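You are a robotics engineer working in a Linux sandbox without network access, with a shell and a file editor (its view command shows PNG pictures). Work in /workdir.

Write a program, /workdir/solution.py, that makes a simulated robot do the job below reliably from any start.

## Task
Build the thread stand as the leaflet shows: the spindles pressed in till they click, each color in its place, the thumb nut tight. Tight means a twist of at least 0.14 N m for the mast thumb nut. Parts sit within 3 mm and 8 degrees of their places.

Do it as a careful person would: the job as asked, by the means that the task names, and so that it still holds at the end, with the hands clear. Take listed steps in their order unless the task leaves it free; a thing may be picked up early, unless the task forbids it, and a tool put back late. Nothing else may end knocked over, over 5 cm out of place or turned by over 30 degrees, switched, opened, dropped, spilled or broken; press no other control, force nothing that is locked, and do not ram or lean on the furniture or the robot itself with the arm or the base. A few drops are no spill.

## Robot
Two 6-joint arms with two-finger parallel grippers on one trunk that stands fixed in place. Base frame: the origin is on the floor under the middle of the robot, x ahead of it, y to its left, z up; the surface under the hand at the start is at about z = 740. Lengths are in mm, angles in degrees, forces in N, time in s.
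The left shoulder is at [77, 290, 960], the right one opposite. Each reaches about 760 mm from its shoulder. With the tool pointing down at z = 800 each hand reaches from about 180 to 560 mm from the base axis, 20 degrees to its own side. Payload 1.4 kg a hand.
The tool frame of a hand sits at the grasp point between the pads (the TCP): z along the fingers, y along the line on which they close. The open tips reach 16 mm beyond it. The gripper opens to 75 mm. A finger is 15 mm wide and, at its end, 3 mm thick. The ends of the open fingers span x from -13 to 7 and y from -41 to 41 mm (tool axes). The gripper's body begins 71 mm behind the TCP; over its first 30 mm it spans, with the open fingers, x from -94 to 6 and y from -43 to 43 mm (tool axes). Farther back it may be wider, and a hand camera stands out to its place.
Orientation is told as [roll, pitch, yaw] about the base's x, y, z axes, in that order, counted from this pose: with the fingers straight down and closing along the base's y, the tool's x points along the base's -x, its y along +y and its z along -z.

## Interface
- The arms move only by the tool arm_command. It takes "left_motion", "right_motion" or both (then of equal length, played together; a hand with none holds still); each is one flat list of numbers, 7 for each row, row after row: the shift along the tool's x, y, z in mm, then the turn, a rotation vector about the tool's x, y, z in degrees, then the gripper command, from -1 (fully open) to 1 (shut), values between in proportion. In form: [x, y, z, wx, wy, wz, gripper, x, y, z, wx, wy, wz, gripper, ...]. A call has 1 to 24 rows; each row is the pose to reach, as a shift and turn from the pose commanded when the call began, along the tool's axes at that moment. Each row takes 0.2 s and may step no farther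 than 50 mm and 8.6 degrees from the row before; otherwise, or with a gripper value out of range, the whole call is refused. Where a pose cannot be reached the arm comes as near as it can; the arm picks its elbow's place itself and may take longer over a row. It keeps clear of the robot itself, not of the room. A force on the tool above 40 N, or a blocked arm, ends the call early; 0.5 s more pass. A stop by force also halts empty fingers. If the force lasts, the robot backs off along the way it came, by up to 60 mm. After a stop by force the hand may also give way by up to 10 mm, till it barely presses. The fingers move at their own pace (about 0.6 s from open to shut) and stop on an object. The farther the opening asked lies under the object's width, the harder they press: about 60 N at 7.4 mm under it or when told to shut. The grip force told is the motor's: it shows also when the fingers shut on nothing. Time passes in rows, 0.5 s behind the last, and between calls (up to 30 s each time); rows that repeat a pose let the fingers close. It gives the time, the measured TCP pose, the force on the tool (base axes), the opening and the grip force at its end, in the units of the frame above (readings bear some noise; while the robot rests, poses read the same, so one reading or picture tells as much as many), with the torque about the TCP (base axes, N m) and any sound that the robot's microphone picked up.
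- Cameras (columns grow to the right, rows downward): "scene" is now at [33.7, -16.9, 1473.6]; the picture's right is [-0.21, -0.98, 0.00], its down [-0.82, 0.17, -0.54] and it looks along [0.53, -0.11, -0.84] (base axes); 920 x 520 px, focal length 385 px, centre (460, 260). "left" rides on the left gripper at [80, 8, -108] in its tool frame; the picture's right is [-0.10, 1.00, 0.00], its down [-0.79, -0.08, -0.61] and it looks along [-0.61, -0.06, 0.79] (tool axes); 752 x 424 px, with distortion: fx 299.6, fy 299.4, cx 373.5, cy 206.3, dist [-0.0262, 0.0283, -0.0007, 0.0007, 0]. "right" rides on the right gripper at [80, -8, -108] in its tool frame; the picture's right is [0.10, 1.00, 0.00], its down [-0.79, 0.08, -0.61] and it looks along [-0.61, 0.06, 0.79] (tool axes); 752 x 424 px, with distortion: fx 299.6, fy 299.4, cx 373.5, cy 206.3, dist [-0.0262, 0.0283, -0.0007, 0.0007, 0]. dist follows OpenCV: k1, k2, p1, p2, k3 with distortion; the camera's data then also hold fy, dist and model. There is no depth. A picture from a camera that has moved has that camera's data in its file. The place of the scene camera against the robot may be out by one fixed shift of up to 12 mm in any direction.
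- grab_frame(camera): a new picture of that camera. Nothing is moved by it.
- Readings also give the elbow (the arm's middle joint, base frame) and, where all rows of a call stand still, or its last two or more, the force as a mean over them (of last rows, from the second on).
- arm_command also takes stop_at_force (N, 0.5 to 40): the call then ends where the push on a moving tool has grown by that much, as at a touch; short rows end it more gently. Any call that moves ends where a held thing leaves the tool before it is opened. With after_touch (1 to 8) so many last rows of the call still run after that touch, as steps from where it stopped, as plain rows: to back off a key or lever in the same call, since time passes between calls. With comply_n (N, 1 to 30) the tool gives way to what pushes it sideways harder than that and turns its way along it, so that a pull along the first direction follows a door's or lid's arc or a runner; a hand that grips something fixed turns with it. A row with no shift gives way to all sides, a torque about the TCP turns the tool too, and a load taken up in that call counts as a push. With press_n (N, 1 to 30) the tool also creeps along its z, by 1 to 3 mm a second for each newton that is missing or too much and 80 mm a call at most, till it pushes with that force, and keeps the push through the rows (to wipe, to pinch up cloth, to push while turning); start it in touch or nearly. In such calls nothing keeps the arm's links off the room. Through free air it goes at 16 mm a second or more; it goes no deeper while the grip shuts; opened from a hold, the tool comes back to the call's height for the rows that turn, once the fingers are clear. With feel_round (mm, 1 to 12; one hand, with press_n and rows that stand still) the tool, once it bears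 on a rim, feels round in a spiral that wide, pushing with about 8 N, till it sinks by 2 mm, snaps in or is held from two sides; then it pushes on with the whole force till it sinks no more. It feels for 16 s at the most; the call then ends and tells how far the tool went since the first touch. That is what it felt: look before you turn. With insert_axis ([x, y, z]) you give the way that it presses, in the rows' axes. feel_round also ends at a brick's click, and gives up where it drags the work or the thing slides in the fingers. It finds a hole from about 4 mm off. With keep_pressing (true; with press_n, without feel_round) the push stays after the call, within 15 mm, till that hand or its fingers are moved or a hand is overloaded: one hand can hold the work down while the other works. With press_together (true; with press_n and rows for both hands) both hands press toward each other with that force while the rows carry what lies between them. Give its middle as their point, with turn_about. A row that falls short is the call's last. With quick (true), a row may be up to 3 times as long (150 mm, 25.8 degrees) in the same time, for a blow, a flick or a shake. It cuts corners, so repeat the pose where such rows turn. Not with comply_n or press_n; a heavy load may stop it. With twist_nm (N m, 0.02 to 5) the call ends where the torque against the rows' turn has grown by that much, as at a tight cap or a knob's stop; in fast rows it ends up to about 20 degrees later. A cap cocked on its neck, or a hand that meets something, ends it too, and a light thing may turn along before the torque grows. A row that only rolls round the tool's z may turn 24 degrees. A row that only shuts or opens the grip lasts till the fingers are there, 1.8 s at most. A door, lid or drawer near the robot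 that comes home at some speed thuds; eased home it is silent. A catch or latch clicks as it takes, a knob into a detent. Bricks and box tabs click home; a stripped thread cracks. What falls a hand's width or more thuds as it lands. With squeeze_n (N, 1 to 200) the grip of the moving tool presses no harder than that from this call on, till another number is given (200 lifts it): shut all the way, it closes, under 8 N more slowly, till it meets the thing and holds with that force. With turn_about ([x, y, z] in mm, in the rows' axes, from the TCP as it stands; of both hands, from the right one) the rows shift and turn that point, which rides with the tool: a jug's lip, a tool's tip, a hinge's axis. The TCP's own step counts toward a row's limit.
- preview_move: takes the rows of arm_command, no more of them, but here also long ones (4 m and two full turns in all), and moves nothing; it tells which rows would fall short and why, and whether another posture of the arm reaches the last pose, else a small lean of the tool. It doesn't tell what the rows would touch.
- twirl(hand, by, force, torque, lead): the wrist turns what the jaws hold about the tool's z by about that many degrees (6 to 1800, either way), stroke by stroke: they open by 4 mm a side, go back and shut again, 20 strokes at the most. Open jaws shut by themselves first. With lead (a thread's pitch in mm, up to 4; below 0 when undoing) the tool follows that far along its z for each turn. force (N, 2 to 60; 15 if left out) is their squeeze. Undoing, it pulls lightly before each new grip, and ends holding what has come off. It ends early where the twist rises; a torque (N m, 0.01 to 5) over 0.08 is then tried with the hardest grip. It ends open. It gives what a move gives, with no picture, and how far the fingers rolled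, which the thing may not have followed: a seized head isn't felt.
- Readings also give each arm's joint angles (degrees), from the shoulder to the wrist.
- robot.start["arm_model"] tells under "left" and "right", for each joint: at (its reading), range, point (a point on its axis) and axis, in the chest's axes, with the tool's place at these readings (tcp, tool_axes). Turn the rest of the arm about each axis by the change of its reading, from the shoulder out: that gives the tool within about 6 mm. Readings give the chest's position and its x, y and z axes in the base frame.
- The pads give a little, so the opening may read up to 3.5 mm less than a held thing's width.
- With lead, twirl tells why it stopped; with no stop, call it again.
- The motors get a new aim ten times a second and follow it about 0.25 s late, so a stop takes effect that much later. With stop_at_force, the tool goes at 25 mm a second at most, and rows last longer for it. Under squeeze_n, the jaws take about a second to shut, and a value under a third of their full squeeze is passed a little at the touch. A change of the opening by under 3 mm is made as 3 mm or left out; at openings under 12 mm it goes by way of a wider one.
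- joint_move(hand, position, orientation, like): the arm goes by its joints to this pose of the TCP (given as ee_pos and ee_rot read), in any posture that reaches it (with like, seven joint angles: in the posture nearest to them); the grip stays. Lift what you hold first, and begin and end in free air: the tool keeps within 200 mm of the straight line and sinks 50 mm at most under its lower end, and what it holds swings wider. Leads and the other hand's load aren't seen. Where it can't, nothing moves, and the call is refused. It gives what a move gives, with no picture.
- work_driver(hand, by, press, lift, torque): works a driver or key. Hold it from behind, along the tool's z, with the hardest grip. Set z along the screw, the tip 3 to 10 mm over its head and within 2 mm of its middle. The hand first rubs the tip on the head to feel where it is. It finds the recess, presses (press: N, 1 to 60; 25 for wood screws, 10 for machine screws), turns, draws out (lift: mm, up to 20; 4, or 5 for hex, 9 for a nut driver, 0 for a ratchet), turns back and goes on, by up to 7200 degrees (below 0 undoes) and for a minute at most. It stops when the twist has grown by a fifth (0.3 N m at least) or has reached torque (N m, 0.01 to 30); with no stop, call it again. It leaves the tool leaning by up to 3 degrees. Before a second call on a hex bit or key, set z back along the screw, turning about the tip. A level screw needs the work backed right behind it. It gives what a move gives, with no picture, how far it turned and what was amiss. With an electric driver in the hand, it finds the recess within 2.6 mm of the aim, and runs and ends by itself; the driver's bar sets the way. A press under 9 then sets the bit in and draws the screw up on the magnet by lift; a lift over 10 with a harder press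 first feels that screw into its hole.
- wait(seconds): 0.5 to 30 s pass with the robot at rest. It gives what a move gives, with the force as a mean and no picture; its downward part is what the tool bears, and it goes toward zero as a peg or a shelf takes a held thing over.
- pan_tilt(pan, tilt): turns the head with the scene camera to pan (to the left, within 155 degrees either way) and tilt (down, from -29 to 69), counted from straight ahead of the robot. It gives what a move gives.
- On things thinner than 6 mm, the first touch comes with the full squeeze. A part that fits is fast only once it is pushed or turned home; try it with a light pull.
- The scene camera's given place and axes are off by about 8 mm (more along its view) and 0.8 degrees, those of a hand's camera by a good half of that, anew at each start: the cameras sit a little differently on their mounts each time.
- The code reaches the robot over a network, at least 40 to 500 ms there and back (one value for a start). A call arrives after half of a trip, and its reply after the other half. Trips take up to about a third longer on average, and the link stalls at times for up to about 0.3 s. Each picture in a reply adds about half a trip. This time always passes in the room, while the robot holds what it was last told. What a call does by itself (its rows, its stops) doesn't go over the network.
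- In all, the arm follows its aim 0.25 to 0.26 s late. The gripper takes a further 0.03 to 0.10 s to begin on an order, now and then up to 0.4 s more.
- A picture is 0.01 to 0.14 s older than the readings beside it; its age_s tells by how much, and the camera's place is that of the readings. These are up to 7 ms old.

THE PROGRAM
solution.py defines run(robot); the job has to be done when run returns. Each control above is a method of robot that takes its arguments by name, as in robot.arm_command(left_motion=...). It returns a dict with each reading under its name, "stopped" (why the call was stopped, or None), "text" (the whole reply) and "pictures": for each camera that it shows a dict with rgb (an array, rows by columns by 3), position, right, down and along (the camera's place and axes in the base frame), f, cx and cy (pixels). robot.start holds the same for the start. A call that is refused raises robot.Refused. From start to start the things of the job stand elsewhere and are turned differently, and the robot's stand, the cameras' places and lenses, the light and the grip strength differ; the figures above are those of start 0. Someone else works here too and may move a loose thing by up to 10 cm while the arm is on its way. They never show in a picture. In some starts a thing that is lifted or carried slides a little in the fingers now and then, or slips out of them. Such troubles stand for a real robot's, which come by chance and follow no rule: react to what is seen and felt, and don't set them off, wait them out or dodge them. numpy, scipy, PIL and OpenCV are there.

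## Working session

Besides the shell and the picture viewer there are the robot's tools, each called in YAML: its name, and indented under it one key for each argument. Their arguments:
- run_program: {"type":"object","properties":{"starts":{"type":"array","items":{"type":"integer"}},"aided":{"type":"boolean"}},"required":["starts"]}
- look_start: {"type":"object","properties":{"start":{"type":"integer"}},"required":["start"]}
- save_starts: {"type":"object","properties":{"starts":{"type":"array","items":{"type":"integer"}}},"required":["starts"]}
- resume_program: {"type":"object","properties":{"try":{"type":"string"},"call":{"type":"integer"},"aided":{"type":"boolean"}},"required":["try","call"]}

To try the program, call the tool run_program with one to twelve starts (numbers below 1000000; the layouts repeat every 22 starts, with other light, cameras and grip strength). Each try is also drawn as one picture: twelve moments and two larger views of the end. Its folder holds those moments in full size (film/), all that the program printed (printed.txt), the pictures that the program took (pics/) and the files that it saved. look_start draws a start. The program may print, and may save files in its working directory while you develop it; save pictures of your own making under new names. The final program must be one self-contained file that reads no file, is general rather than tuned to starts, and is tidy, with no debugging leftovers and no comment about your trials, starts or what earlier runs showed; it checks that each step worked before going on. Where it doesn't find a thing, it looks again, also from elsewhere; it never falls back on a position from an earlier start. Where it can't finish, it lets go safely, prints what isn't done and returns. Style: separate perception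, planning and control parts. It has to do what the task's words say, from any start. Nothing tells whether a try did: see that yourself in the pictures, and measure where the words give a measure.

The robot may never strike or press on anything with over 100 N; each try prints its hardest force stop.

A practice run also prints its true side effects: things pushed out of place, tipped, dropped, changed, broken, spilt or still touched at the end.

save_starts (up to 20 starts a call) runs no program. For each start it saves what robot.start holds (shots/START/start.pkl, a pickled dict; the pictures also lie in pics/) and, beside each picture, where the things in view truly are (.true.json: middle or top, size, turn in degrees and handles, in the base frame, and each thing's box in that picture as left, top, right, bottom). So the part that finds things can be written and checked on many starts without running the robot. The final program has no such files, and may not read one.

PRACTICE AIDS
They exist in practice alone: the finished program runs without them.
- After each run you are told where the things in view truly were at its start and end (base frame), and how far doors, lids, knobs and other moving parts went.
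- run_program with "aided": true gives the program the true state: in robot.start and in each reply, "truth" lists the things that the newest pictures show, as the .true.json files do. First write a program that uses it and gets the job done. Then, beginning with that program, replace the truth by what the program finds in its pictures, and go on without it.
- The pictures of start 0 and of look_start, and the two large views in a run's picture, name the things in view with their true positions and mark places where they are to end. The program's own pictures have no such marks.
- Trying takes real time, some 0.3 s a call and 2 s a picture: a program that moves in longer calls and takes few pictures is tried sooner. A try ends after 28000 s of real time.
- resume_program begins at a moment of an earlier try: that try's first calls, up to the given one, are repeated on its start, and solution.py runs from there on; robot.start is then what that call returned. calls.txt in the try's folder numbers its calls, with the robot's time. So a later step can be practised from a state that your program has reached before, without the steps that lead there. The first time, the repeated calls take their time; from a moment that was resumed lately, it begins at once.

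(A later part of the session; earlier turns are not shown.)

```bash
cd /workdir; cat src/g_planning.py src/f_world.py
```

```text
import copy
import numpy as np
from scipy.sparse.csgraph import dijkstra
from a_geometry import *
from c_things import *
from f_world import *

# ======================================================================== planning

BACK_OFF = 50.0
LIFT = 30.0
REGRIP_COST = 7.0
PINCH_OPENING = 24.0


def backed(tools, distance):
    """The tools drawn back and upward from what lies between their fingers."""
    closing = tools[..., :3, 1]
    upward = unit(Z - closing[..., 2:] * closing)
    return shifted(tools, distance * unit(upward - axis_of(tools)))


def opening_for(kind, grip):
    return float(min(2 * round(grip.span / 2 + kind.play), FULL_OPENING))


def forearm_gaps(arm, postures, obstacles):
    joints = apply(arm.calibration.robot_base, arm.chain.forward(postures)[1])
    points = np.concatenate([np.linspace(joints[:, 2], joints[:, 3], 8), joints[None, :, 4]])
    return np.array([shape.distance(apply(inverse(T), points)).min(0) - FOREARM_RADIUS for shape, T, _ in obstacles])


def posture_costs(arm, world, tools, without, least_slack):
    q = arm.postures_for(tools)
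    slack = arm.chain.slack(q)
    cost = (np.maximum(14 - slack, 0) / 7) ** 2 + ((q[:, 4] - 90) / 45) ** 2 + (q[:, 5] / 100) ** 2 + (q[:, 0] / 50) ** 4
    cost[slack < least_slack] = np.inf
    free = np.isfinite(cost)
    if free.any():
        cost[free] += np.where(forearm_gaps(arm, q[free], world.obstacles(arm, *without)).min(0) > 5, 0, np.inf)
    return cost


def crowding_costs(shape, poses, world, without, room=0.0):
    """What it costs for the shape to be at each of the poses; it may come close to the supports."""
    cost = np.zeros(len(poses))
    for other, where, doubt in [(*support, None) for support in world.supports()] + world.obstacles(*without):
        free = np.isfinite(cost)
        gaps = shape.gaps(poses[free], other, where, room + (1.0 if doubt is None else 10 + doubt)) - room
        if doubt is None:
            cost[free] += np.where(gaps > 0.2, 0, np.inf)
        else:
            cost[free] += np.where(gaps > 1 + doubt / 4, (np.maximum(10 + doubt - gaps, 0) / 7) ** 2, np.inf)
    return cost


def holding_costs(arm, world, part, T, tools, openings, rise, least_slack):
    """What it costs for the arm to be at each tool pose by the part at T, to raise it, and to back off from it."""
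    without = [part, *world.arms]
    stations = [tools, backed(tools, BACK_OFF), shifted(tools, rise * Z), backed(tools, 20), shifted(tools, rise / 2 * Z)]
    cost = np.zeros(len(tools))
    for station in stations[:3]:
        free = np.isfinite(cost)
        if free.any():
            cost[free] = np.maximum(cost[free], posture_costs(arm, world, station[free], without, least_slack))
    for opening in np.unique(openings):
        hand = hand_shape(arm.side, opening)
        chosen = np.flatnonzero(np.isfinite(cost) & (openings == opening))
        crowding = np.zeros(len(chosen))
        for i, station in enumerate(stations):
            free = np.isfinite(crowding)
            poses = station[chosen[free]]
            here = crowding_costs(hand, poses, world, without)
            if i in (0, 1, 3) and part is not arm.held:
                here[hand.gaps(poses, part.shape, T, 1.0) < 0.2] = np.inf
            crowding[free] = np.maximum(crowding[free], here)
        cost[chosen] += crowding
    return cost


class Access:
    """For each of a part's grips, what it costs an arm to take the part at T, or to leave it there, and the tool's pose."""

    def __init__(self, arm, world, part, T, taking, wanted=True, rise=LIFT, least_slack=1.5):
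        kind = part.kind
        tools = T @ kind.turns @ np.array([grip.closing if taking else grip.holding for grip in kind.grips])[:, None]
        openings = np.broadcast_to([[opening_for(kind, grip)] for grip in kind.grips], tools.shape[:2])
        outward = unit((place_of(T) - arm.shoulder) * (1, 1, 0))
        tried = (axis_of(tools)[..., 2] < 0.2) & (tools[..., :3, 0] @ unit(outward + Z) < 0.3) & np.c_[wanted]
        costs = np.full(tried.shape, np.inf)
        costs[tried] = holding_costs(arm, world, part, T, tools[tried], openings[tried], rise, least_slack)
        self.arm, self.T, self.costs = arm, T, costs.min(1)
        self.usable = np.isfinite(self.costs)
        self.tools = tools[np.arange(len(tools)), costs.argmin(1)]


class Transfer:
    """Picking a part up and putting it down, with one arm and one grip."""

    def __init__(self, part, pick, place, final):
        costs = pick.costs + place.costs + [grip.cost + 3 * part.shunned.count(grip) for grip in part.kind.grips]
        best = costs.argmin()
        self.arm, self.grip, self.cost, self.final = pick.arm, part.kind.grips[best], costs[best], final
        self.tool_on_part, self.goal = inverse(pick.T) @ pick.tools[best], place.T


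def free_spots(world, part, arm):
    """Places on a level support, handy for the arm, that have room for the part and the hand."""
    xs, ys = grid(range(300, 521, 20), range(-400, 401, 20))
    points = apply(arm.calibration.robot_base, np.c_[xs, ys, 0 * xs])
    points[:, 2] = [support_level(point) for point in points]
    room = np.abs(BOARD_PLAN.distance(points)) + 25
    for shape, T, doubt in [(BEARERS, np.eye(4), 0), (RACK, np.eye(4), 0), *world.obstacles(part, *world.arms)]:
        room = np.minimum(room, shape.distance(apply(inverse(T), points + 12 * Z)) - doubt)
    reach = norm((points - arm.shoulder)[:, :2])
    costs = (np.maximum(part.shape.radius + 70 - room, 0) / 15) ** 2 + ((reach - 400) / 50) ** 2
    costs += norm(points - part.middle) / 200
    spots = []
    for point in points[np.argsort(costs)]:
        if len(spots) < 3 and all(norm(point - spot) > 110 for spot in spots):
            spots.append(point)
    return spots


def plan_staging(world, part, places=(), limit=np.inf):
    """The best transfer to a free spot, given the accesses to the goal; None unless all in all it costs under limit."""
    kind, best = part.kind, None
    handy = np.array([grip.cost < 1 for grip in kind.grips])
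    picks = [Access(arm, world, part, part.T, True) for arm in world.arms]
    for tilt, last_tilt in kind.rests.items():
        azimuths = [0] if tilt == 0 and kind.round else range(0, 360, 30)
        for pick in (pick for pick in picks if pick.usable.any()):
            for spot in free_spots(world, part, pick.arm)[:3 if len(azimuths) == 1 else 2]:
                for azimuth in azimuths:
                    rest, lying = kind.resting(spot, tilt, azimuth), kind.resting(spot, last_tilt, azimuth)
                    first = Transfer(part, pick, Access(pick.arm, world, part, rest, False, pick.usable), False)
                    if first.cost + REGRIP_COST >= limit:
                        continue
                    again = [Access(arm, world, part, lying, True, kind.sound) for arm in world.arms]
                    onward = [Transfer(part, *pair, True).cost for pair in zip(again, places)]
                    onward += [3 * REGRIP_COST + access.costs[handy].min() for access in again] + [9 * REGRIP_COST]
                    if first.cost + REGRIP_COST + min(onward) < limit:
                        best, limit = first, first.cost + REGRIP_COST + min(onward)
        if best and limit < 9 * REGRIP_COST:
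            break
    return best


def plan_transfer(world, part, goal, rise):
    """The first transfer on the cheapest way to bring the part to its goal, or None."""
    places = [Access(arm, world, part, goal, False, part.kind.sound, rise, 4.0) for arm in world.arms]
    direct = min((Transfer(part, Access(place.arm, world, part, part.T, True, place.usable), place, True)
                  for place in places), key=lambda transfer: transfer.cost)
    is_good = direct.cost < (1.5 if part.kind.round else 4) * REGRIP_COST
    staging = None if is_good else plan_staging(world, part, places, direct.cost)
    return staging or (direct if np.isfinite(direct.cost) else None)


def stays_handy(world, part, stand):
    """Whether a hand could still take the part well with all of the stand (shapes and poses) built."""
    later = copy.copy(world)
    later.fixtures = world.fixtures + stand
    later.parts = [other for other in world.parts if other.kind is part.kind]
    return any(Access(arm, later, part, part.T, True, part.kind.sound).costs.min() < 4 for arm in world.arms)


def plan_placing(arm, world, goal, rise):
    """The best of the goal's like poses for the part as it now lies in the hand, or None."""
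    part = arm.held
    goals = goal @ part.kind.turns
    openings = np.full(len(goals), arm.release_opening)
    costs = holding_costs(arm, world, part, goal, goals @ inverse(arm.in_hand), openings, rise, 1.5)
    return goals[costs.argmin()] if np.isfinite(costs.min()) else None


def plan_parting(arm, world, is_urgent):
    """A pose at a free spot in which the arm can leave what it holds: at rest or, if need be, low over it; or None."""
    part, azimuths = arm.held, range(0, 360, 30)
    spots = free_spots(world, part, arm)
    goals = [part.kind.resting(spot, tilt, azimuth) for tilt in part.kind.rests for spot in spots
             for azimuth in azimuths[:1 if part.kind.round and not tilt else None]]
    goals += [part.kind.lying(spot + height * Z, turn_about(Z, azimuth) @ axes_of(part.T))
              for height in (0, 10, 25) for spot in spots for azimuth in azimuths if is_urgent]
    return next((goal for goal in goals if plan_placing(arm, world, goal, LIFT) is not None), None)


def plan_strokes(world, nut):
    """An arm, and the grip and the turns about the nut's axis with which it can best turn the nut clockwise."""
    plans, without = [], [nut, *world.arms]
    for arm in world.arms:
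        angles = bearing(place_of(nut.T) - arm.shoulder) + steps(90, 3)[::-1]
        for tilt in (45, 50, 55, 60, 65, 70):
            grip = Grip(over_tips(4.5, 7, tilt), 28, 7, tilt)
            tools = pose(turn_about(Z, angles), place_of(nut.T)) @ grip.holding
            costs = posture_costs(arm, world, tools, without, 7.0)
            costs += crowding_costs(hand_shape(arm.side, opening_for(NUT, grip)), tools, world, without)
            free = np.flatnonzero(np.isfinite(costs))
            run = max(np.split(free, np.flatnonzero(np.diff(free) > 1) + 1), key=len)
            while len(run) > 38:
                run = run[1:] if costs[run[0]] > costs[run[-1]] else run[:-1]
            if len(run) > 8:
                plans.append((tilt / 5 - len(run), arm, grip, angles[run[0]], angles[run[-1]]))
    return min(plans, key=lambda plan: plan[0])[1:] if plans else None


def plan_pinch(world, bar, goal):
    """An arm and a tool pose at which its fingers shut on one of the bar's outer wires, with the bar at goal; or None."""
    grips = [Grip((-48, y, 4), 2.5, 8, tilt, lean, cost=tilt_cost(tilt, 55) + (lean / 20) ** 2)
             for y in (-75, 75) for tilt in range(30, 71, 10) for lean in (-15, 0, 15)]
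    tools = goal @ np.array([grip.holding for grip in grips])
    plans = [(cost + grip.cost, arm, tool) for arm in world.arms for grip, tool, cost in
             zip(grips, tools, holding_costs(arm, world, bar, goal, tools, np.full(len(tools), PINCH_OPENING), 0.0, 3.0))]
    cost, arm, tool = min(plans, key=lambda plan: plan[0])
    return (arm, tool) if np.isfinite(cost) else None


def plan_lookout(arm, world, target, subjects=(), sights=(), elevation=55.0, distance=200.0):
    """Tool poses from which the camera sees the target well, from other sides than sights; each after its cost."""
    azimuths, tilts, dips, distances = grid(bearing(target - arm.shoulder) + steps(75, 15), range(0, 76, 15), (12, 24),
                                            (180, 225, 290, 360))
    tools = tool_pose(np.zeros(3), azimuths, tilts)
    cameras = tools @ arm.mount
    lines = (axes_of(cameras) @ turn_about(X, dips))[..., 2]
    eyes = target - distances[:, None] * lines
    tools = shifted(tools, eyes - place_of(cameras))
    costs = posture_costs(arm, world, tools, (), 4.0) + np.abs(distances - distance) / 50
    costs += ((90 - angle_between(lines, -Z) - elevation) / 25) ** 2
    for sight in sights:
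        costs += (np.maximum(np.abs(angle_between(lines, sight) - 90) - 35, 0) / 12) ** 2
    for probe in target + 8 * np.r_[np.eye(3), -np.eye(3)[:2]]:
        hidden = [shape.hides(apply(inverse(T), probe), apply(inverse(T), eyes))
                  for shape, T in world.occluders(*subjects) + world.grippers(arm)]
        costs += 1.5 * np.any(hidden, 0)
    free = np.isfinite(costs)
    costs[free] += crowding_costs(arm.shape, tools[free], world, [arm], room=12.0)
    return [(costs[i], arm, tools[i]) for i in np.flatnonzero(np.isfinite(costs))]


def plan_route(arm, world, goal):
    """Postures that lead the arm, and what it holds, to the goal posture clear of everything; or None."""
    routes = (route_with_room(arm, world, goal, *room) for room in ((20, 50, 0.2), (14, 15, 0.12), (7, 5, 0.05)))
    return next((route for route in routes if route), None)


def route_with_room(arm, world, goal, room, headroom, slope):
    """A route that keeps room mm from things and headroom more over the supports; from its ends it gains that by the slope."""
    start = arm.posture
    bodies = [(arm.shape, np.eye(4))] + ([(arm.held.shape, arm.in_hand)] if arm.held else [])
    obstacles = [(*support, headroom) for support in world.supports()[:2]] + world.obstacles(arm, arm.held)

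    def gaps(postures):
        tools = arm.tools_at(postures)
        return np.r_[[shape.gaps(tools @ offset, other, where, room + doubt) - doubt
                      for shape, offset in bodies for other, where, doubt in obstacles],
                     forearm_gaps(arm, postures, obstacles)]

    end_gaps, end_tools = gaps(np.array([start, goal])), arm.tools_at(np.array([start, goal]))

    def is_clear(postures):
        apart = np.maximum(norm(place_of(arm.tools_at(postures))[:, None] - place_of(end_tools)) - 15, 0)
        needed = np.minimum((end_gaps[:, None] - 1.5 + slope * apart).min(-1), room - 0.1)
        return (gaps(postures) >= needed).all(0)

    def is_open(a, b):
        return is_clear(np.linspace(a, b, int(np.abs(b - a).max() / 2) + 3)).all()

    if is_open(start, goal):
        return [start, goal]
    ends = [shifted(T, up * Z + back * way) for T in end_tools for way in (unit((arm.shoulder - place_of(T)) * (1, 1, 0)), -axis_of(T))
            for up, back in ((50, 0), (90, 30), (150, 80), (25, 60), (90, 140), (220, 140))]
    random = np.random.default_rng(room)
    scattered = np.linspace(start, goal, 40) + random.normal(size=(40, 6)) * (12, 18, 18, 20, 15, 25) - (0, 15, 0, 0, 0, 0)
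    nodes = np.unique(np.r_[arm.postures_for(np.array(ends)), scattered], axis=0)
    nodes = nodes[arm.chain.slack(nodes) > 1]
    nodes = np.r_[[start, goal], nodes[is_clear(nodes)]]
    lengths = norm((nodes[:, None] - nodes) * (1, 1, 0.8, 0.5, 0.5, 0.3)) + 8
    checked = set()
    for _ in range(120):
        distances, before = dijkstra(lengths, directed=False, indices=1, return_predecessors=True)
        if not np.isfinite(distances[0]):
            break
        route = [0]
        while route[-1] != 1:
            route.append(before[route[-1]])
        blocked = next((leg for leg in zip(route, route[1:]) if leg not in checked and not is_open(*nodes[list(leg)])), None)
        if blocked is None:
            return list(nodes[route])
        checked.update(zip(route, route[1:route.index(blocked[1])]))
        lengths[blocked] = lengths[blocked[::-1]] = 0
    return None
import numpy as np
from a_geometry import *
from c_things import *
from d_fitting import *

# ======================================================================== what is known of the room


class Mishap(Exception):
    """Something didn't go as planned."""


class Part:
    """One part of the kit. T is its pose, None while it is lost; doubt says within how many mm that is known.

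    A part lies level if its height and tilt follow from its support. It has a place once it sits on the stand.
    Grips that have failed on it are shunned. backdrop is the head's latest picture with the part where it was known to be.
    """

    def __init__(self, kind, T=None, doubt=12.0, colour=None):
        self.kind, self.shape, self.T, self.doubt, self.colour = kind, kind.shape, T, doubt, colour
        self.name = f"{colour} {kind.name}" if colour else kind.name
        self.level, self.place, self.shunned = True, None, []
        self.backdrop, self.lost_at, self.dead_ends = None, np.zeros(3), []

    def lose(self):
        self.T, self.lost_at = None, self.whereabouts

    def suspect(self, T):
        """Takes the part to lie roughly at T."""
        self.T, self.level, self.doubt = T, True, 12.0

    @property
    def whereabouts(self):
        return self.lost_at if self.T is None else self.middle

    @property
    def middle(self):
        return apply(self.T, self.shape.middle)


class Place:
    """Where a part belongs: at an offset from the part that carries it, or from the base."""

    def __init__(self, offset, host=None):
        self.offset, self.host = offset, host


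class World:
    def __init__(self):
        self.base, self.base_covariance = np.eye(4), scatter((0.3, 0.3, 0), (0, 0, 0.1))
        self.parts, self.seated, self.arms, self.clutter, self.fixtures = [], [], [], [], []
        self.head = None

    def base_was_touched(self):
        self.base_covariance = self.base_covariance + scatter((1.5, 1.5, 0), (0, 0, 0.7))

    def move_base(self, T):
        for part in self.seated:
            part.T = T @ inverse(self.base) @ part.T
        self.base, self.base_covariance = T, scatter((3, 3, 0), (0, 0, 1.5))

    @property
    def bars(self):
        """The guide bar, once it sits on the mast."""
        return [part for part in self.seated if part.kind is BAR]

    def skew_of(self, part):
        return difference(part.T, self.base)[5]

    def level_at(self, point):
        """The height of what a loose part would come to rest on from here."""
        for bar in self.bars:
            x, y, z = apply(inverse(bar.T), point)
            if abs(x) < 20 and abs(y) < 90 and z > 0:
                return bar.T[2, 3] + BAR_THICKNESS
        x, y, _ = apply(inverse(self.base), point)
        on_base = abs(x) < 56 and abs(y) < 110
        return self.base[2, 3] + (18.0 if x < 18 else 9.7) if on_base else support_level(point)

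    def seat(self, part, place):
        part.T, part.place, part.doubt = self.pose_of(place), place, 1.0
        self.seated.append(part)

    def unseat(self, part):
        part.place, part.doubt = None, 12.0
        self.seated.remove(part)

    def pose_of(self, place):
        return (place.host.T if place.host else self.base) @ place.offset

    def placed(self, *without):
        return [part for part in self.parts if part.T is not None and part not in without]

    def holder_of(self, part):
        return next((arm for arm in self.arms if arm.held is part), None)

    def occluders(self, *without):
        return [(part.shape, part.T) for part in self.placed(*without)]

    def grippers(self, *without):
        return [(gripper_shape(round(arm.opening)), arm.tool) for arm in self.arms if arm not in without]

    def supports(self):
        return [(TABLE_TOP, np.eye(4)), (BOARD, np.eye(4)), (BEARERS, np.eye(4))]

    def obstacles(self, *without):
        """Shapes, their poses, and how much extra room to leave them."""
        return ([(BASE, self.base, 0.0)] + [(*thing, 0.0) for thing in self.clutter + self.fixtures]
                + [(part.shape, part.T, part.doubt) for part in self.placed(*without)]
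                + [(*body, 12.0) for arm in self.arms if arm not in without for body in arm.bodies])
```

```bash
cd /workdir; cat src/m_fitting_in.py; cat src/c_things.py
```

```text
import numpy as np
from l_finding import *
from tracing import trace

# ======================================================================== control: putting the parts together

TIGHT = 0.2  # N m


def measure_held(world, arm, place, looks, is_posted):
    """Corrects where the held part is over its place, by its hand's camera and by the other's from up to so many sides."""
    part, helper = arm.held, other_arm(world, arm)
    foot = apply(world.pose_of(place), (part.kind.entry + HOVER + part.shape.bounds[0][2]) * Z)
    sighting, tried = HeldSighting(world, arm), [foot - place_of(arm.tool @ arm.mount)]
    for look in range(looks):
        if look or not is_posted:
            is_moved = post_lookout(world, [helper], foot, subjects=[part, place.host], sights=tried, elevation=35.0, distance=180.0)
            if look and not is_moved:
                break
        sighting.add_side_view(helper)
        tried = [*sighting.sights, foot - sighting.views[-1].eye]
        if sighting.doubt < 0.55:
            break
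    sighting.conclude()
    check_grip(arm)
    trace("note", "measured", len(sighting.views), len(sighting.sights), round(sighting.doubt, 2))
    if looks > 1 and not sighting.sights:
        raise Mishap("the stand isn't where it was")


def line_up(world, arm, place):
    """Sets the held part right over its place. Gives the pose that it is to go down to."""
    part, hover, goal = arm.held, arm.held.kind.entry + HOVER, world.pose_of(place)
    if norm(place_of(part.T - raised(goal, hover))) > 15:
        carry_over(world, arm, goal, hover + 10)
    for attempt in range(4):
        measure_held(world, arm, place, 3 if attempt else 1, attempt > 0)
        goal = part.kind.like(world.pose_of(place), part.T)
        miss = difference(raised(goal, hover), part.T)
        trace("line_up", arm, part, miss, "")
        arm.settle(raised(goal, hover))
        if attempt and norm(miss[:2]) < 3.5 and norm(miss[3:]) < 2.5:
            break
    return goal


def holding_at(arm, goal, height):
    """The tool's pose when the held part is so high over the goal."""
    return raised(goal, height) @ inverse(arm.in_hand)


def rubbing(arm, aim, force, radius, rounds):
    """Aims that press the held part down where this aim has it, and lead it round that place."""
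    count = 8 * rounds + 1
    outward = np.minimum(np.linspace(0.6, 1, count), np.arange(count)[::-1])[:, None] * heading(45.0 * np.arange(count))
    return arm.loaded(shifted(aim, radius * outward), force * (0.4 * outward - Z))


def tap_in(arm, goal, entry):
    """Lowers the held part onto an opening, in the middle and then round it, till it goes in. Else it lifts it off."""
    kind = arm.held.kind
    if height_over(goal, arm.lead) < entry - 2.5:
        return True
    arm.settle(raised(goal, entry + HOVER))
    spots = [np.zeros(3)] * 3 + list(1.1 * heading(np.arange(5) * 144)) + list(2.2 * heading(30 + np.arange(7) * 154))
    way = (place_of(raised(goal, entry - 1.5)) - place_of(arm.lead)) * (0.7, 0.7, 1)
    touching = nudged(arm.aim, difference(arm.calibration.reading_for(shifted(arm.tool, way)), arm.reading))
    above = arm.aim
    for tap, spot in enumerate(spots):
        descent = nudged(above, np.outer(eased(norm(place_of(touching - above)) / 3), difference(touching, above)))
        pressing = arm.loaded(touching, -kind.touch * np.outer((0.35, 0.7, 1), Z))
        arm.must_play(np.r_[[above], descent, pressing, rubbing(arm, touching, kind.touch, 1.0, min(tap, 1))])
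        trace("bear", arm, goal)
        if height_over(goal, arm.lead) < entry - 2.5:
            return True
        landed = place_of(arm.lead) - place_of(raised(goal, height_over(goal, arm.lead)))
        touching = shifted(touching, 0.8 * (spot - landed))
        above = shifted(touching, 6 * Z)
    arm.glide(holding_at(arm, goal, kind.entry + HOVER), pace=3.0)
    return False


def slide_home(arm, goal):
    """Lowers a part that has entered till it sits. Tells whether it does, by the arm's readings."""
    arm.glide(holding_at(arm, goal, -1.5), pace=6.0)
    trace("slid", arm, goal)
    for firmness in (1.0, 1.5, 2.0, 2.5):
        height = height_over(goal, arm.lead)
        if height < 1.5:
            break
        centre = arm.calibration.reading_for(holding_at(arm, goal, height - 1))
        arm.must_play(rubbing(arm, centre, firmness * arm.held.kind.touch, firmness, 2))
        trace("rub", arm, goal)
    return height_over(goal, arm.lead) < 3.0 and norm(place_of(arm.lead - goal)[:2]) < 4


def is_well_in(world, arm, place):
    """Whether the cameras show the held part so far in its place that it is safer let go than drawn out."""
    arm.relax()
    measure_held(world, arm, place, 1, True)
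    miss = difference(arm.held.T, world.pose_of(place))
    trace("note", "well in?", miss)
    return norm(miss[:2]) < 4 and miss[2] < 0.6 * arm.held.kind.entries[-1]


def click_in(arm, goal):
    """Pushes the held part down its axis, harder each time, till it clicks. Tells whether it went home."""
    shares = np.r_[eased(7), 1, 1, 1, 1 - eased(4)]
    for force in (24, 30, 35):
        arm.link.heard.clear()
        stopped = arm.play(arm.loaded(arm.reading, -np.outer(np.maximum(shares * force, 3), axis_of(goal))))
        trace("pressed", arm, goal, stopped)
        if any("snap" in sound or "click" in sound for sound in arm.link.heard):
            return True
    return abs(height_over(goal, arm.lead)) < 1.5


def put_in(world, arm, place):
    """Fits the held part to its place and lets go. A cone's wide mouth needs no feeling for."""
    part = arm.held
    for _ in range(2):
        goal = line_up(world, arm, place)
        world.base_was_touched()
        if part.kind is CONE or all(tap_in(arm, goal, entry) for entry in part.kind.entries):
            break
    else:
        raise Mishap(f"the {part.name} doesn't go in")
    if part.kind is SPINDLE and not click_in(arm, goal):
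        raise Mishap("the spindle doesn't click")
    if part.kind is not SPINDLE and not (slide_home(arm, goal) or is_well_in(world, arm, place)):
        raise Mishap(f"the {part.name} sticks on its way in")
    let_go(arm)
    part.level, part.doubt = False, 12.0


def centre_bar(world, bar, skew):
    """Turns the bar within its play to this skew from the base, by shutting two fingers on one of its wires."""
    goal = pose(turn_about(Z, skew) @ axes_of(world.base), place_of(bar.T))
    plan = plan_pinch(world, bar, goal)
    if plan is None:
        raise Mishap("no hand can get at the guide bar's wires")
    arm, tool = plan
    park(world, other_arm(world, arm))
    arm.open_to(PINCH_OPENING)
    travel(world, arm, backed(tool, BACK_OFF))
    for distance in (20, 0):
        see_stand(world, arm)
        tool = shifted(tool, place_of(bar.T) - place_of(goal))
        goal = pose(axes_of(goal), place_of(bar.T))
        arm.glide(backed(tool, distance), pace=5.0)
    arm.settle(tool, across=0.8, along=3.0)
    arm.close(20)
    arm.open_to(PINCH_OPENING)
    arm.glide(backed(tool, BACK_OFF), pace=6.0)
    see_stand(world, arm)
    trace("note", "bar", world.skew_of(bar))


class Screwing:
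    """Turns the nut on its thread, stroke by stroke."""

    OPENING = 42.0

    def __init__(self, world, nut):
        self.world, self.nut, self.bar = world, nut, nut.place.host
        plan = plan_strokes(world, nut)
        if plan is None:
            raise Mishap("no hand can turn the thumb nut")
        self.arm, self.grip, self.first, self.last = plan
        self.halfway = (self.first + self.last) / 2

    def _tools(self, angles):
        return pose(turn_about(Z, angles), place_of(self.nut.T)) @ self.grip.holding

    @property
    def gap(self):
        return height_over(self.bar.T, self.nut.T) - BAR_THICKNESS

    def look(self):
        if not see_stand(self.world, self.arm, self.nut):
            self.world.unseat(self.nut)
            raise Mishap("the thumb nut doesn't show on the mast")
        self.nut.place.offset = at(0, 0, BAR_THICKNESS + self.gap)
        trace("gap", self)

    def approach(self):
        """Brings the open fingers round the nut halfway through a stroke, where the arm has most room, and turns them back."""
        park(self.world, other_arm(self.world, self.arm))
        self.arm.open_to(self.OPENING)
        travel(self.world, self.arm, backed(self._tools(self.halfway), BACK_OFF))
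        for distance in (20, 0):
            self.look()
            self.arm.glide(backed(self._tools(self.halfway), distance), pace=5.0)
        self.swing(self.halfway, (self.halfway + self.first) / 2)
        self.look()
        self.swing((self.halfway + self.first) / 2, self.first)

    def swing(self, start, end):
        self.arm.must_play(self.arm.calibration.reading_for(self._tools(start + (end - start) * eased(abs(end - start) / 6))))

    def leave(self):
        self.swing(self.first, self.halfway)
        self.arm.glide(backed(self.arm.tool, BACK_OFF), pace=6.0)

    def stroke(self, squeeze, torque, span):
        """Grips the nut, turns it by span degrees at most and goes back. Tells whether it resisted with the torque."""
        arm, start = self.arm, self._tools(self.first)
        arm.settle(start, across=1.5, along=1.5, tries=3)
        angles = self.first + max(self.last - self.first, -span) * eased(13.3)
        aims = arm.calibration.reading_for(self._tools(angles))
        has_resisted = arm.close_and_twist(squeeze, aims, torque)
        trace("stroke", self, squeeze, has_resisted)
        if not self.grip.fits(arm.opening):
            raise Mishap("the fingers missed the thumb nut")
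        reached = norm(difference(aims, arm.reading)[:, 3:]).argmin()
        arm.open_to(self.OPENING, aims[reached::-1])
        return has_resisted

    def run_down(self, gap):
        """Spins the nut with a light grip till it is within gap mm of the bar, or resists."""
        for _ in range(14):
            self.look()
            strokes = int(np.clip((self.gap - gap) / 0.5, 1, 4))
            if self.gap < gap or any(self.stroke(20, 0.11, 120) for _ in range(strokes)) and self.gap < 1.5:
                return
        raise Mishap("the thumb nut doesn't go down its thread")

    def tighten(self):
        """Turns the nut home, then on in short strokes till it resists with well over the twist that is asked for."""
        for _ in range(10):
            if self.stroke(20, 0.11, 120):
                break
            self.look()
        for squeeze in (32, 32, 32, 38, 38, 44, 44, 50, 50, 60):
            self.look()
            if self.stroke(squeeze, TIGHT, 25):
                return self.look()
        raise Mishap("the thumb nut doesn't get tight")
from functools import lru_cache
import numpy as np
from a_geometry import *
from c_shapes import *

# ======================================================================== the gripper and the kit

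FULL_OPENING = 75.0
FOREARM_RADIUS = 55.0
FOREARM = Shape().rod((0, 0, -40), (0, 0, 290), FOREARM_RADIUS)


def camera_mount(side):
    along, right = unit([-0.6093, -0.06 * side, 0.7906]), unit([-0.0977 * side, 0.9952, 0])
    down = unit(np.cross(along, right))
    return pose(np.c_[np.cross(down, along), down, along], (81.2, 7.3 * side, -107.9))


def finger_outline(opening):
    """The edges of the fingers that the hand's camera sees clearly, in the tool's frame."""
    corners = np.array([(8.4, 22.3, -48), (7.3, 7.8, -10.7), (7.6, 2.85, 15.8), (7.6, 0, 15.8), (-6, 0, 14.8),
                        (-43.6, 1.8, -30)]) + opening / 2 * Y
    return Shape().outline(corners, closed=False).outline(corners * (1, -1, 1), closed=False)


@lru_cache(None)
def gripper_shape(opening):
    """The fingers and the gripper's body, in the tool's frame."""
    sections = [((-6, 7.5), 3, 15.7), ((-27.5, 7.5), 8, -10.5), ((-64, 8.5), 25, -54)]
    shape = Shape()
    for side in (-1, 1):
        for pair in zip(sections, sections[1:]):
            shape.hull([(x, side * (opening / 2 + y), z) for xs, thick, z in pair for x in xs for y in (0, thick)])
    shape.block((-94, 9), (-opening / 2 - 26, opening / 2 + 26), (-75, -54))
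    return shape.block((-94, 9), (-46, 46), (-100, -66))


@lru_cache(None)
def hand_shape(side, opening):
    """All that moves with the tool and may hit things, with some room to spare round the camera and the wrist."""
    shape, mount = Shape(), camera_mount(side)
    for corners in gripper_shape(opening).corners:
        shape.hull(corners)
    shape.block((-12, 12), (-12, 12), (-26, -1), mount).rod((-20, 0, -135), apply(mount, -14 * Z), 8)
    return shape.rod((-44, 0, -100), (-44, 0, -140), 40).rod((-44, 0, -135), (-44, 0, -200), 88)


# The world's frame lies on the parts board, under the middle of the base as it is laid out;
# x points away from the robot. The base's own frame starts out the same.
TABLE = -11.0
BOARD_X, BOARD_Y = (-76.3, 183.0), (-359.7, 359.7)
RACK_SEATS = [at(-31.5, y, 16.0) for y in (168.0, 210.0, 252.0)]
MAST_ON_BEARERS = pose(turn_about(X, 90), (133.5, 290.5, 14.0))
BAR_ON_BEARERS = at(153.0, -200.0, 8.0)

SPINDLE_SEATS = [at(-25.5, y, 18.0) for y in (75.0, 0.0, -75.0)]
BOBBIN_SEAT, PIN_TOP = at(38.5, -80.0, 22.0), 39.5
MAST_SEAT, SOCKET_TOP = at(38.5, 0.0, 10.0), 40.0
SPINDLE_FOOT, SPINDLE_TOP, COLLAR, FLANGE = -14.0, 74.0, 4.0, 4.0
MAST_SHOULDER, TENON_TOP, STUD_TOP, BAR_THICKNESS = 191.0, 198.0, 211.0, 8.0
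THREAD_START = 5.5  # how far above the bar the nut takes on the thread


def base_shape():
    shape = Shape().box((-56.5, 18.2), (-109.8, 109.8), (2.7, 18)).box((18.2, 56), (-109.8, 109.8), (2.7, 9.7))
    for seat in SPINDLE_SEATS:
        shape.rim(4.25, 18, seat[:2, 3])
    shape.box((25.6, 51.4), (-12.9, 12.9), (9.7, SOCKET_TOP)).rectangle((32.1, 44.9), (-6.4, 6.4), SOCKET_TOP)
    pin = BOBBIN_SEAT[:2, 3]
    return shape.frustum((7.8, 9.7), (7.8, 22), pin).frustum((2.65, 22), (2.65, PIN_TOP), pin)


def bar_shape():
    shape = Shape().box((-9, 9), (-88, 88), (0, BAR_THICKNESS)).rectangle((-4.35, 4.35), (-4.35, 4.35), BAR_THICKNESS)
    for root, eye in ((75, 75), (-12, 0), (-75, -75)):
        shape.rod((-9, root, 4), (-59, eye, 4), 1.3).rod((-64, eye, 2.8), (-64, eye, 5.2), 6.2)
        shape.rim(6, 4.5, (-64, eye)).rim(4, 4.5, (-64, eye))
    return shape


BASE = base_shape()
BOARD = Shape().box(BOARD_X, BOARD_Y, (TABLE, -0.2), foot=False).box((-43.4, -19.4), (150.2, 270.1), (0, 15.8))
BOARD_PLAN = Shape().block(BOARD_X, BOARD_Y, (-999, 999))
RACK = Shape().block((-43.4, -19.4), (150.2, 270.1), (0, 15.8))
BEARERS = Shape()
for bearer_xs, bearer_y in (((118, 149), 245), ((118, 149), 135), ((125, 168), -155), ((125, 168), -245)):
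    BEARERS.block(bearer_xs, (bearer_y - 3.5, bearer_y + 3.5), (0, 8))
TABLE_TOP = Shape().block((-900, 900), (-1200, 1200), (TABLE - 100, TABLE))
BEYOND_TABLE = Shape().block((-500, 600), (630, 900), (TABLE, 220)).block((-500, 600), (720, 900), (TABLE, 370))
TRUNK = (Shape().block((-200, 60), (-50, 50), (700, 1400)).block((-200, 180), (-420, 420), (856, 897))  # in the robot's frame
         .rod((60, 300, 893), (60, 300, 1010), 64).rod((60, -300, 893), (60, -300, 1010), 64))


def support_level(point):
    on_board = BOARD_X[0] < point[0] < BOARD_X[1] and BOARD_Y[0] < point[1] < BOARD_Y[1]
    return 0.0 if on_board else TABLE


class Grip:
    """A way to hold a part: the point on it that lies depth beyond the TCP, and the tool's angles in the part's frame.

    Fingers that close with a cant or a twist turn the part till it lies flat on the pads; span is the room that it takes up
    between them at first. A makeshift grip only serves to move the part to a handier place.
    """

    def __init__(self, point, width, depth, tilt, lean=0.0, azimuth=0.0, cant=0.0, twist=0.0, span=None, cost=0.0,
                 makeshift=False):
        R = turn_about(Z, azimuth) @ turn_about(X, lean) @ turn_about(-Y, tilt) @ DOWN
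        self.holding = pose(R, point) @ at(0, 0, -depth)
        self.closing = moved(self.holding, np.array([0, 0, 0, cant, 0, twist]), point)
        self.width, self.span, self.twist, self.cost, self.makeshift = width, span or width, twist, cost, makeshift

    def fits(self, opening):
        """Whether fingers that stop at this opening hold the part as meant."""
        return opening > 2.5 if self.width is None else max(self.width - 4.5, self.width / 4) < opening < self.width + 3


def scoops(height, span, depth):
    """Grips that take a round part anyhow, from whatever side a hand can reach."""
    return [Grip(height * Z, None, depth, tilt, lean, span=span, cost=20, makeshift=True)
            for tilt in range(-165, 181, 15) for lean in steps(80, 20)]


def over_tips(height, depth, tilt):
    """The point on a part's axis at which a grip keeps the fingertips at this height."""
    return Z * (height + (15.7 - depth) * abs(np.cos(np.radians(tilt))) + 7.5 * abs(np.sin(np.radians(tilt))))


def tilt_cost(tilt, best=35):
    return ((tilt - best) / 25) ** 2 if 0 <= tilt <= 70 else 4.0


class Kind:
    """A sort of part.

    play is the room that the open fingers leave it on each side; wobble, the degrees by which it may lie askew on the
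    pads; slack, the mm and degrees by which it may be off when seated. entries are the heights above its seat at which
    it meets an opening, and touch is the force that feels it into them. rests maps the tilts at which it may be set down
    to the tilts at which it then lies. shades bounds the logarithm of its brightness over that of the table.
    symmetry counts the turns about its axis that leave it the same.
    """

    def __init__(self, name, shape, grips, squeeze, play, wobble, slack, entries, rests, touch=2.5, shades=(-3, 3),
                 symmetry=36):
        self.name, self.shape, self.grips, self.squeeze, self.play = name, shape, grips, squeeze, play
        self.wobble, self.slack, self.rests, self.shades = wobble, slack, rests, shades
        self.entries, self.entry, self.touch = entries, entries[0], touch
        self.sound = np.array([not grip.makeshift for grip in grips])
        self.round = symmetry > 4
        self.stands = self.round and 0 in rests
        self.turns = pose(turn_about(Z, np.arange(symmetry) * 360 / symmetry))

    def like(self, goal, T):
        """Of the poses in which such a part looks as it does at goal, the one nearest to T."""
        if self.round:
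            return pose(swing(axis_of(T), axis_of(goal)) @ axes_of(T), place_of(goal))
        goals = goal @ self.turns
        return goals[norm(difference(goals, T)[:, 3:]).argmin()]

    def lying(self, point, R):
        """The pose of such a part, turned by R, on a level support at point."""
        lowest = (self.shape.samples @ R.T)[:, 2].min()
        return pose(R, np.array(point, float) - (R @ self.shape.middle) * (1, 1, 0) - lowest * Z)

    def resting(self, point, tilt, azimuth):
        return self.lying(point, turn_about(Z, azimuth) @ turn_about(Y, tilt))

    def usual_rests(self):
        """The poses in which such a part mostly lies, round the origin."""
        tilt = min(self.rests)
        return [self.resting(np.zeros(3), tilt, azimuth) for azimuth in range(0, 1 if self.round and not tilt else 360, 6)]


# The logarithms of red over green and of green over blue.
TINTS = {"red": (1.0, 0.05), "yellow": (0.18, 1.0), "blue": (-0.35, -0.5), "purple": (0.35, -0.6), None: (0.0, 0.02)}
COLOURS = ("red", "yellow", "blue")
LOW_TILTS, ALL_TILTS = range(0, 66, 5), range(-170, 181, 10)
STEEP_TILTS = [tilt for tilt in ALL_TILTS if tilt not in LOW_TILTS]

BOBBIN = Kind(
    "bobbin",
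    Shape().frustum((10.25, 0), (10.25, 1)).frustum((9.8, 1), (9.8, 10.6), rims=(False, False))
    .frustum((10.25, 10.6), (10.25, 11.6)).rim(3.1, 0).rim(3.1, 11.6),
    [Grip(over_tips(1, 11, tilt), 20.5, 11, tilt, cost=tilt_cost(tilt, 25)) for tilt in LOW_TILTS]
    + [Grip(5.8 * Z, 20.5, 9, tilt, cost=4) for tilt in ALL_TILTS] + scoops(5.8, 24, 11),
    squeeze=20, play=7, wobble=2, slack=(0.3, 0.5), entries=[PIN_TOP - BOBBIN_SEAT[2, 3]], rests={0: 0, 25: 0, 90: 90})
NUT = Kind(
    "thumb nut",
    Shape().frustum((7, 0), (7, 5)).frustum((14.4, 5), (14.4, 14), rims=(True, False))
    .frustum((14.4, 14), (13.6, 15), rims=(False, True)).rim(3.9, 15).rim(3.9, 0),
    [Grip(over_tips(2, 10, tilt), 28, 10, tilt, cost=tilt_cost(tilt)) for tilt in LOW_TILTS]
    + [Grip(10 * Z, 28, depth, tilt, cost=4, makeshift=True) for tilt in ALL_TILTS for depth in (6, 12.5)] + scoops(10, 32, 11),
    squeeze=25, play=7, wobble=2, slack=((0.3, 0.3, 3), 1), rests={0: 0, 20: 0, 90: 90}, shades=(-4, -0.65),
    entries=[STUD_TOP - MAST_SHOULDER - BAR_THICKNESS - THREAD_START], touch=1.5)
HOLDER = Kind(
    "cone holder",
    Shape().frustum((21, 0), (21, FLANGE)).frustum((11.25, FLANGE), (9.85, 26.3), rims=(True, False))
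    .frustum((9.85, 26.3), (8.5, 28.6), rims=(False, True)).rim(5.1, 28.6).rim(5.1, 0),
    [Grip(over_tips(height, depth, tilt), 21, depth, tilt, cost=tilt_cost(tilt) + cost)
     for tilt in LOW_TILTS for height, depth, cost in ((7, 6, 0), (13, 10, 2))]
    + [Grip(19 * Z, 21, 8, tilt, cost=3, makeshift=True) for tilt in ALL_TILTS]
    + [Grip(height * Z, 21, depth, tilt, cant=cant, span=21 + abs(cant) / 4, cost=(cant / 25) ** 2 + depth / 2, makeshift=True)
       for tilt in range(20, 90, 3) for cant in (-40, -30, -18, 0, 18, 30, 40) for height, depth in ((21, 9), (25, 11), (26, 13))]
    + scoops(14, 44, 11),
    squeeze=20, play=6, wobble=1.5, slack=(0.4, 0.5), entries=[SPINDLE_TOP - COLLAR], rests={0: 0, 28: 0, 115: 115},
    touch=2.0, shades=(-0.15, 3))
CONE = Kind(
    "cone",
    Shape().frustum((22.1, 4.3), (16.6, 54), rims=(True, False)).frustum((16.6, 54), (15, 57), rims=(False, True))
    .frustum((9.7, 57), (9.7, 62)).rim(7.3, 62).frustum((14.5, 0), (14.5, 4.3), rims=(True, False)).rim(12, 0),
    [Grip(height * Z, 45 - 0.22 * height, 4, tilt, cost=tilt_cost(tilt)) for tilt in [*LOW_TILTS, *STEEP_TILTS]
     for height in (30, 40)] + scoops(30, 60, 8),
    squeeze=25, play=8, wobble=2.5, slack=(1, 2), entries=[SPINDLE_TOP - COLLAR - FLANGE], rests={0: 0, 96.3: 96.3})
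SPINDLE = Kind(
    "spindle",
    Shape().frustum((4, -12.7), (4, 0)).frustum((8, 0), (8, COLLAR)).frustum((4, COLLAR), (4, 72), rims=(True, False))
    .frustum((4, 72), (2.2, SPINDLE_TOP), rims=(False, True)),
    [Grip(height * Z, 8, 4, tilt, cost=tilt_cost(tilt) + cost) for tilt in range(15, 66, 5)
     for height, cost in ((38, 0), (52, 0.5))]
    + [Grip(height * Z, 8, depth, tilt, cost=tilt_cost(tilt) + depth / 2) for tilt in range(55, 71, 3)
       for height in (26, 38) for depth in (11, 13)]
    + [Grip(30 * Z, 8, 12.5, tilt, cost=4, makeshift=True) for tilt in ALL_TILTS] + scoops(30, 24, 12.5),
    squeeze=60, play=8, wobble=0.7, slack=(0, 0), entries=[-SPINDLE_FOOT], rests={93: 93})
MAST = Kind(
    "mast",
    Shape().box((-6, 6), (-6, 6), (1, MAST_SHOULDER)).box((-4, 4), (-4, 4), (MAST_SHOULDER, TENON_TOP))
    .frustum((2.9, TENON_TOP), (2.9, STUD_TOP)),
    [Grip(height * Z, 12, depth, tilt, twist=twist,
          cost=((tilt - 60) / 40) ** 2 + (twist / 25) ** 2 + abs(height - 95) / 40 + (depth - 5) / 8)
     for tilt in range(50, 131, 10) for height in (75, 95, 112, 130) for depth in (5, 10, 12)
     for twist in (-36, -30, -24, -12, 0, 12, 24, 30, 36)],
    squeeze=60, play=9, wobble=0.5, slack=(0.2, (0.6, 0.6, 1.5)), entries=[SOCKET_TOP - MAST_SEAT[2, 3]], rests={90: 90},
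    symmetry=4)
BAR = Kind(
    "guide bar",
    bar_shape(),
    [Grip((-24, -8.4, 4), 2.5, depth, tilt, lean, azimuth=-13.5, cost=tilt_cost(tilt, 40) + (lean / 30) ** 2 + cost)
     for tilt in LOW_TILTS for lean in steps(40, 10) for depth, cost in ((8, 0), (13, 3))],
    squeeze=50, play=8, wobble=3, slack=(0.3, (0.7, 0.7, 2.5)), rests={0: 0}, shades=(-0.15, 3), symmetry=1,
    entries=[STUD_TOP - MAST_SHOULDER, TENON_TOP - MAST_SHOULDER], touch=1.5)

FINISHED_STAND = [(MAST.shape, MAST_SEAT), (BAR.shape, MAST_SEAT @ at(0, 0, MAST_SHOULDER)),
                  *((kind.shape, seat @ at(0, 0, z)) for seat in SPINDLE_SEATS for kind, z in ((SPINDLE, 0), (CONE, COLLAR + FLANGE)))]
```

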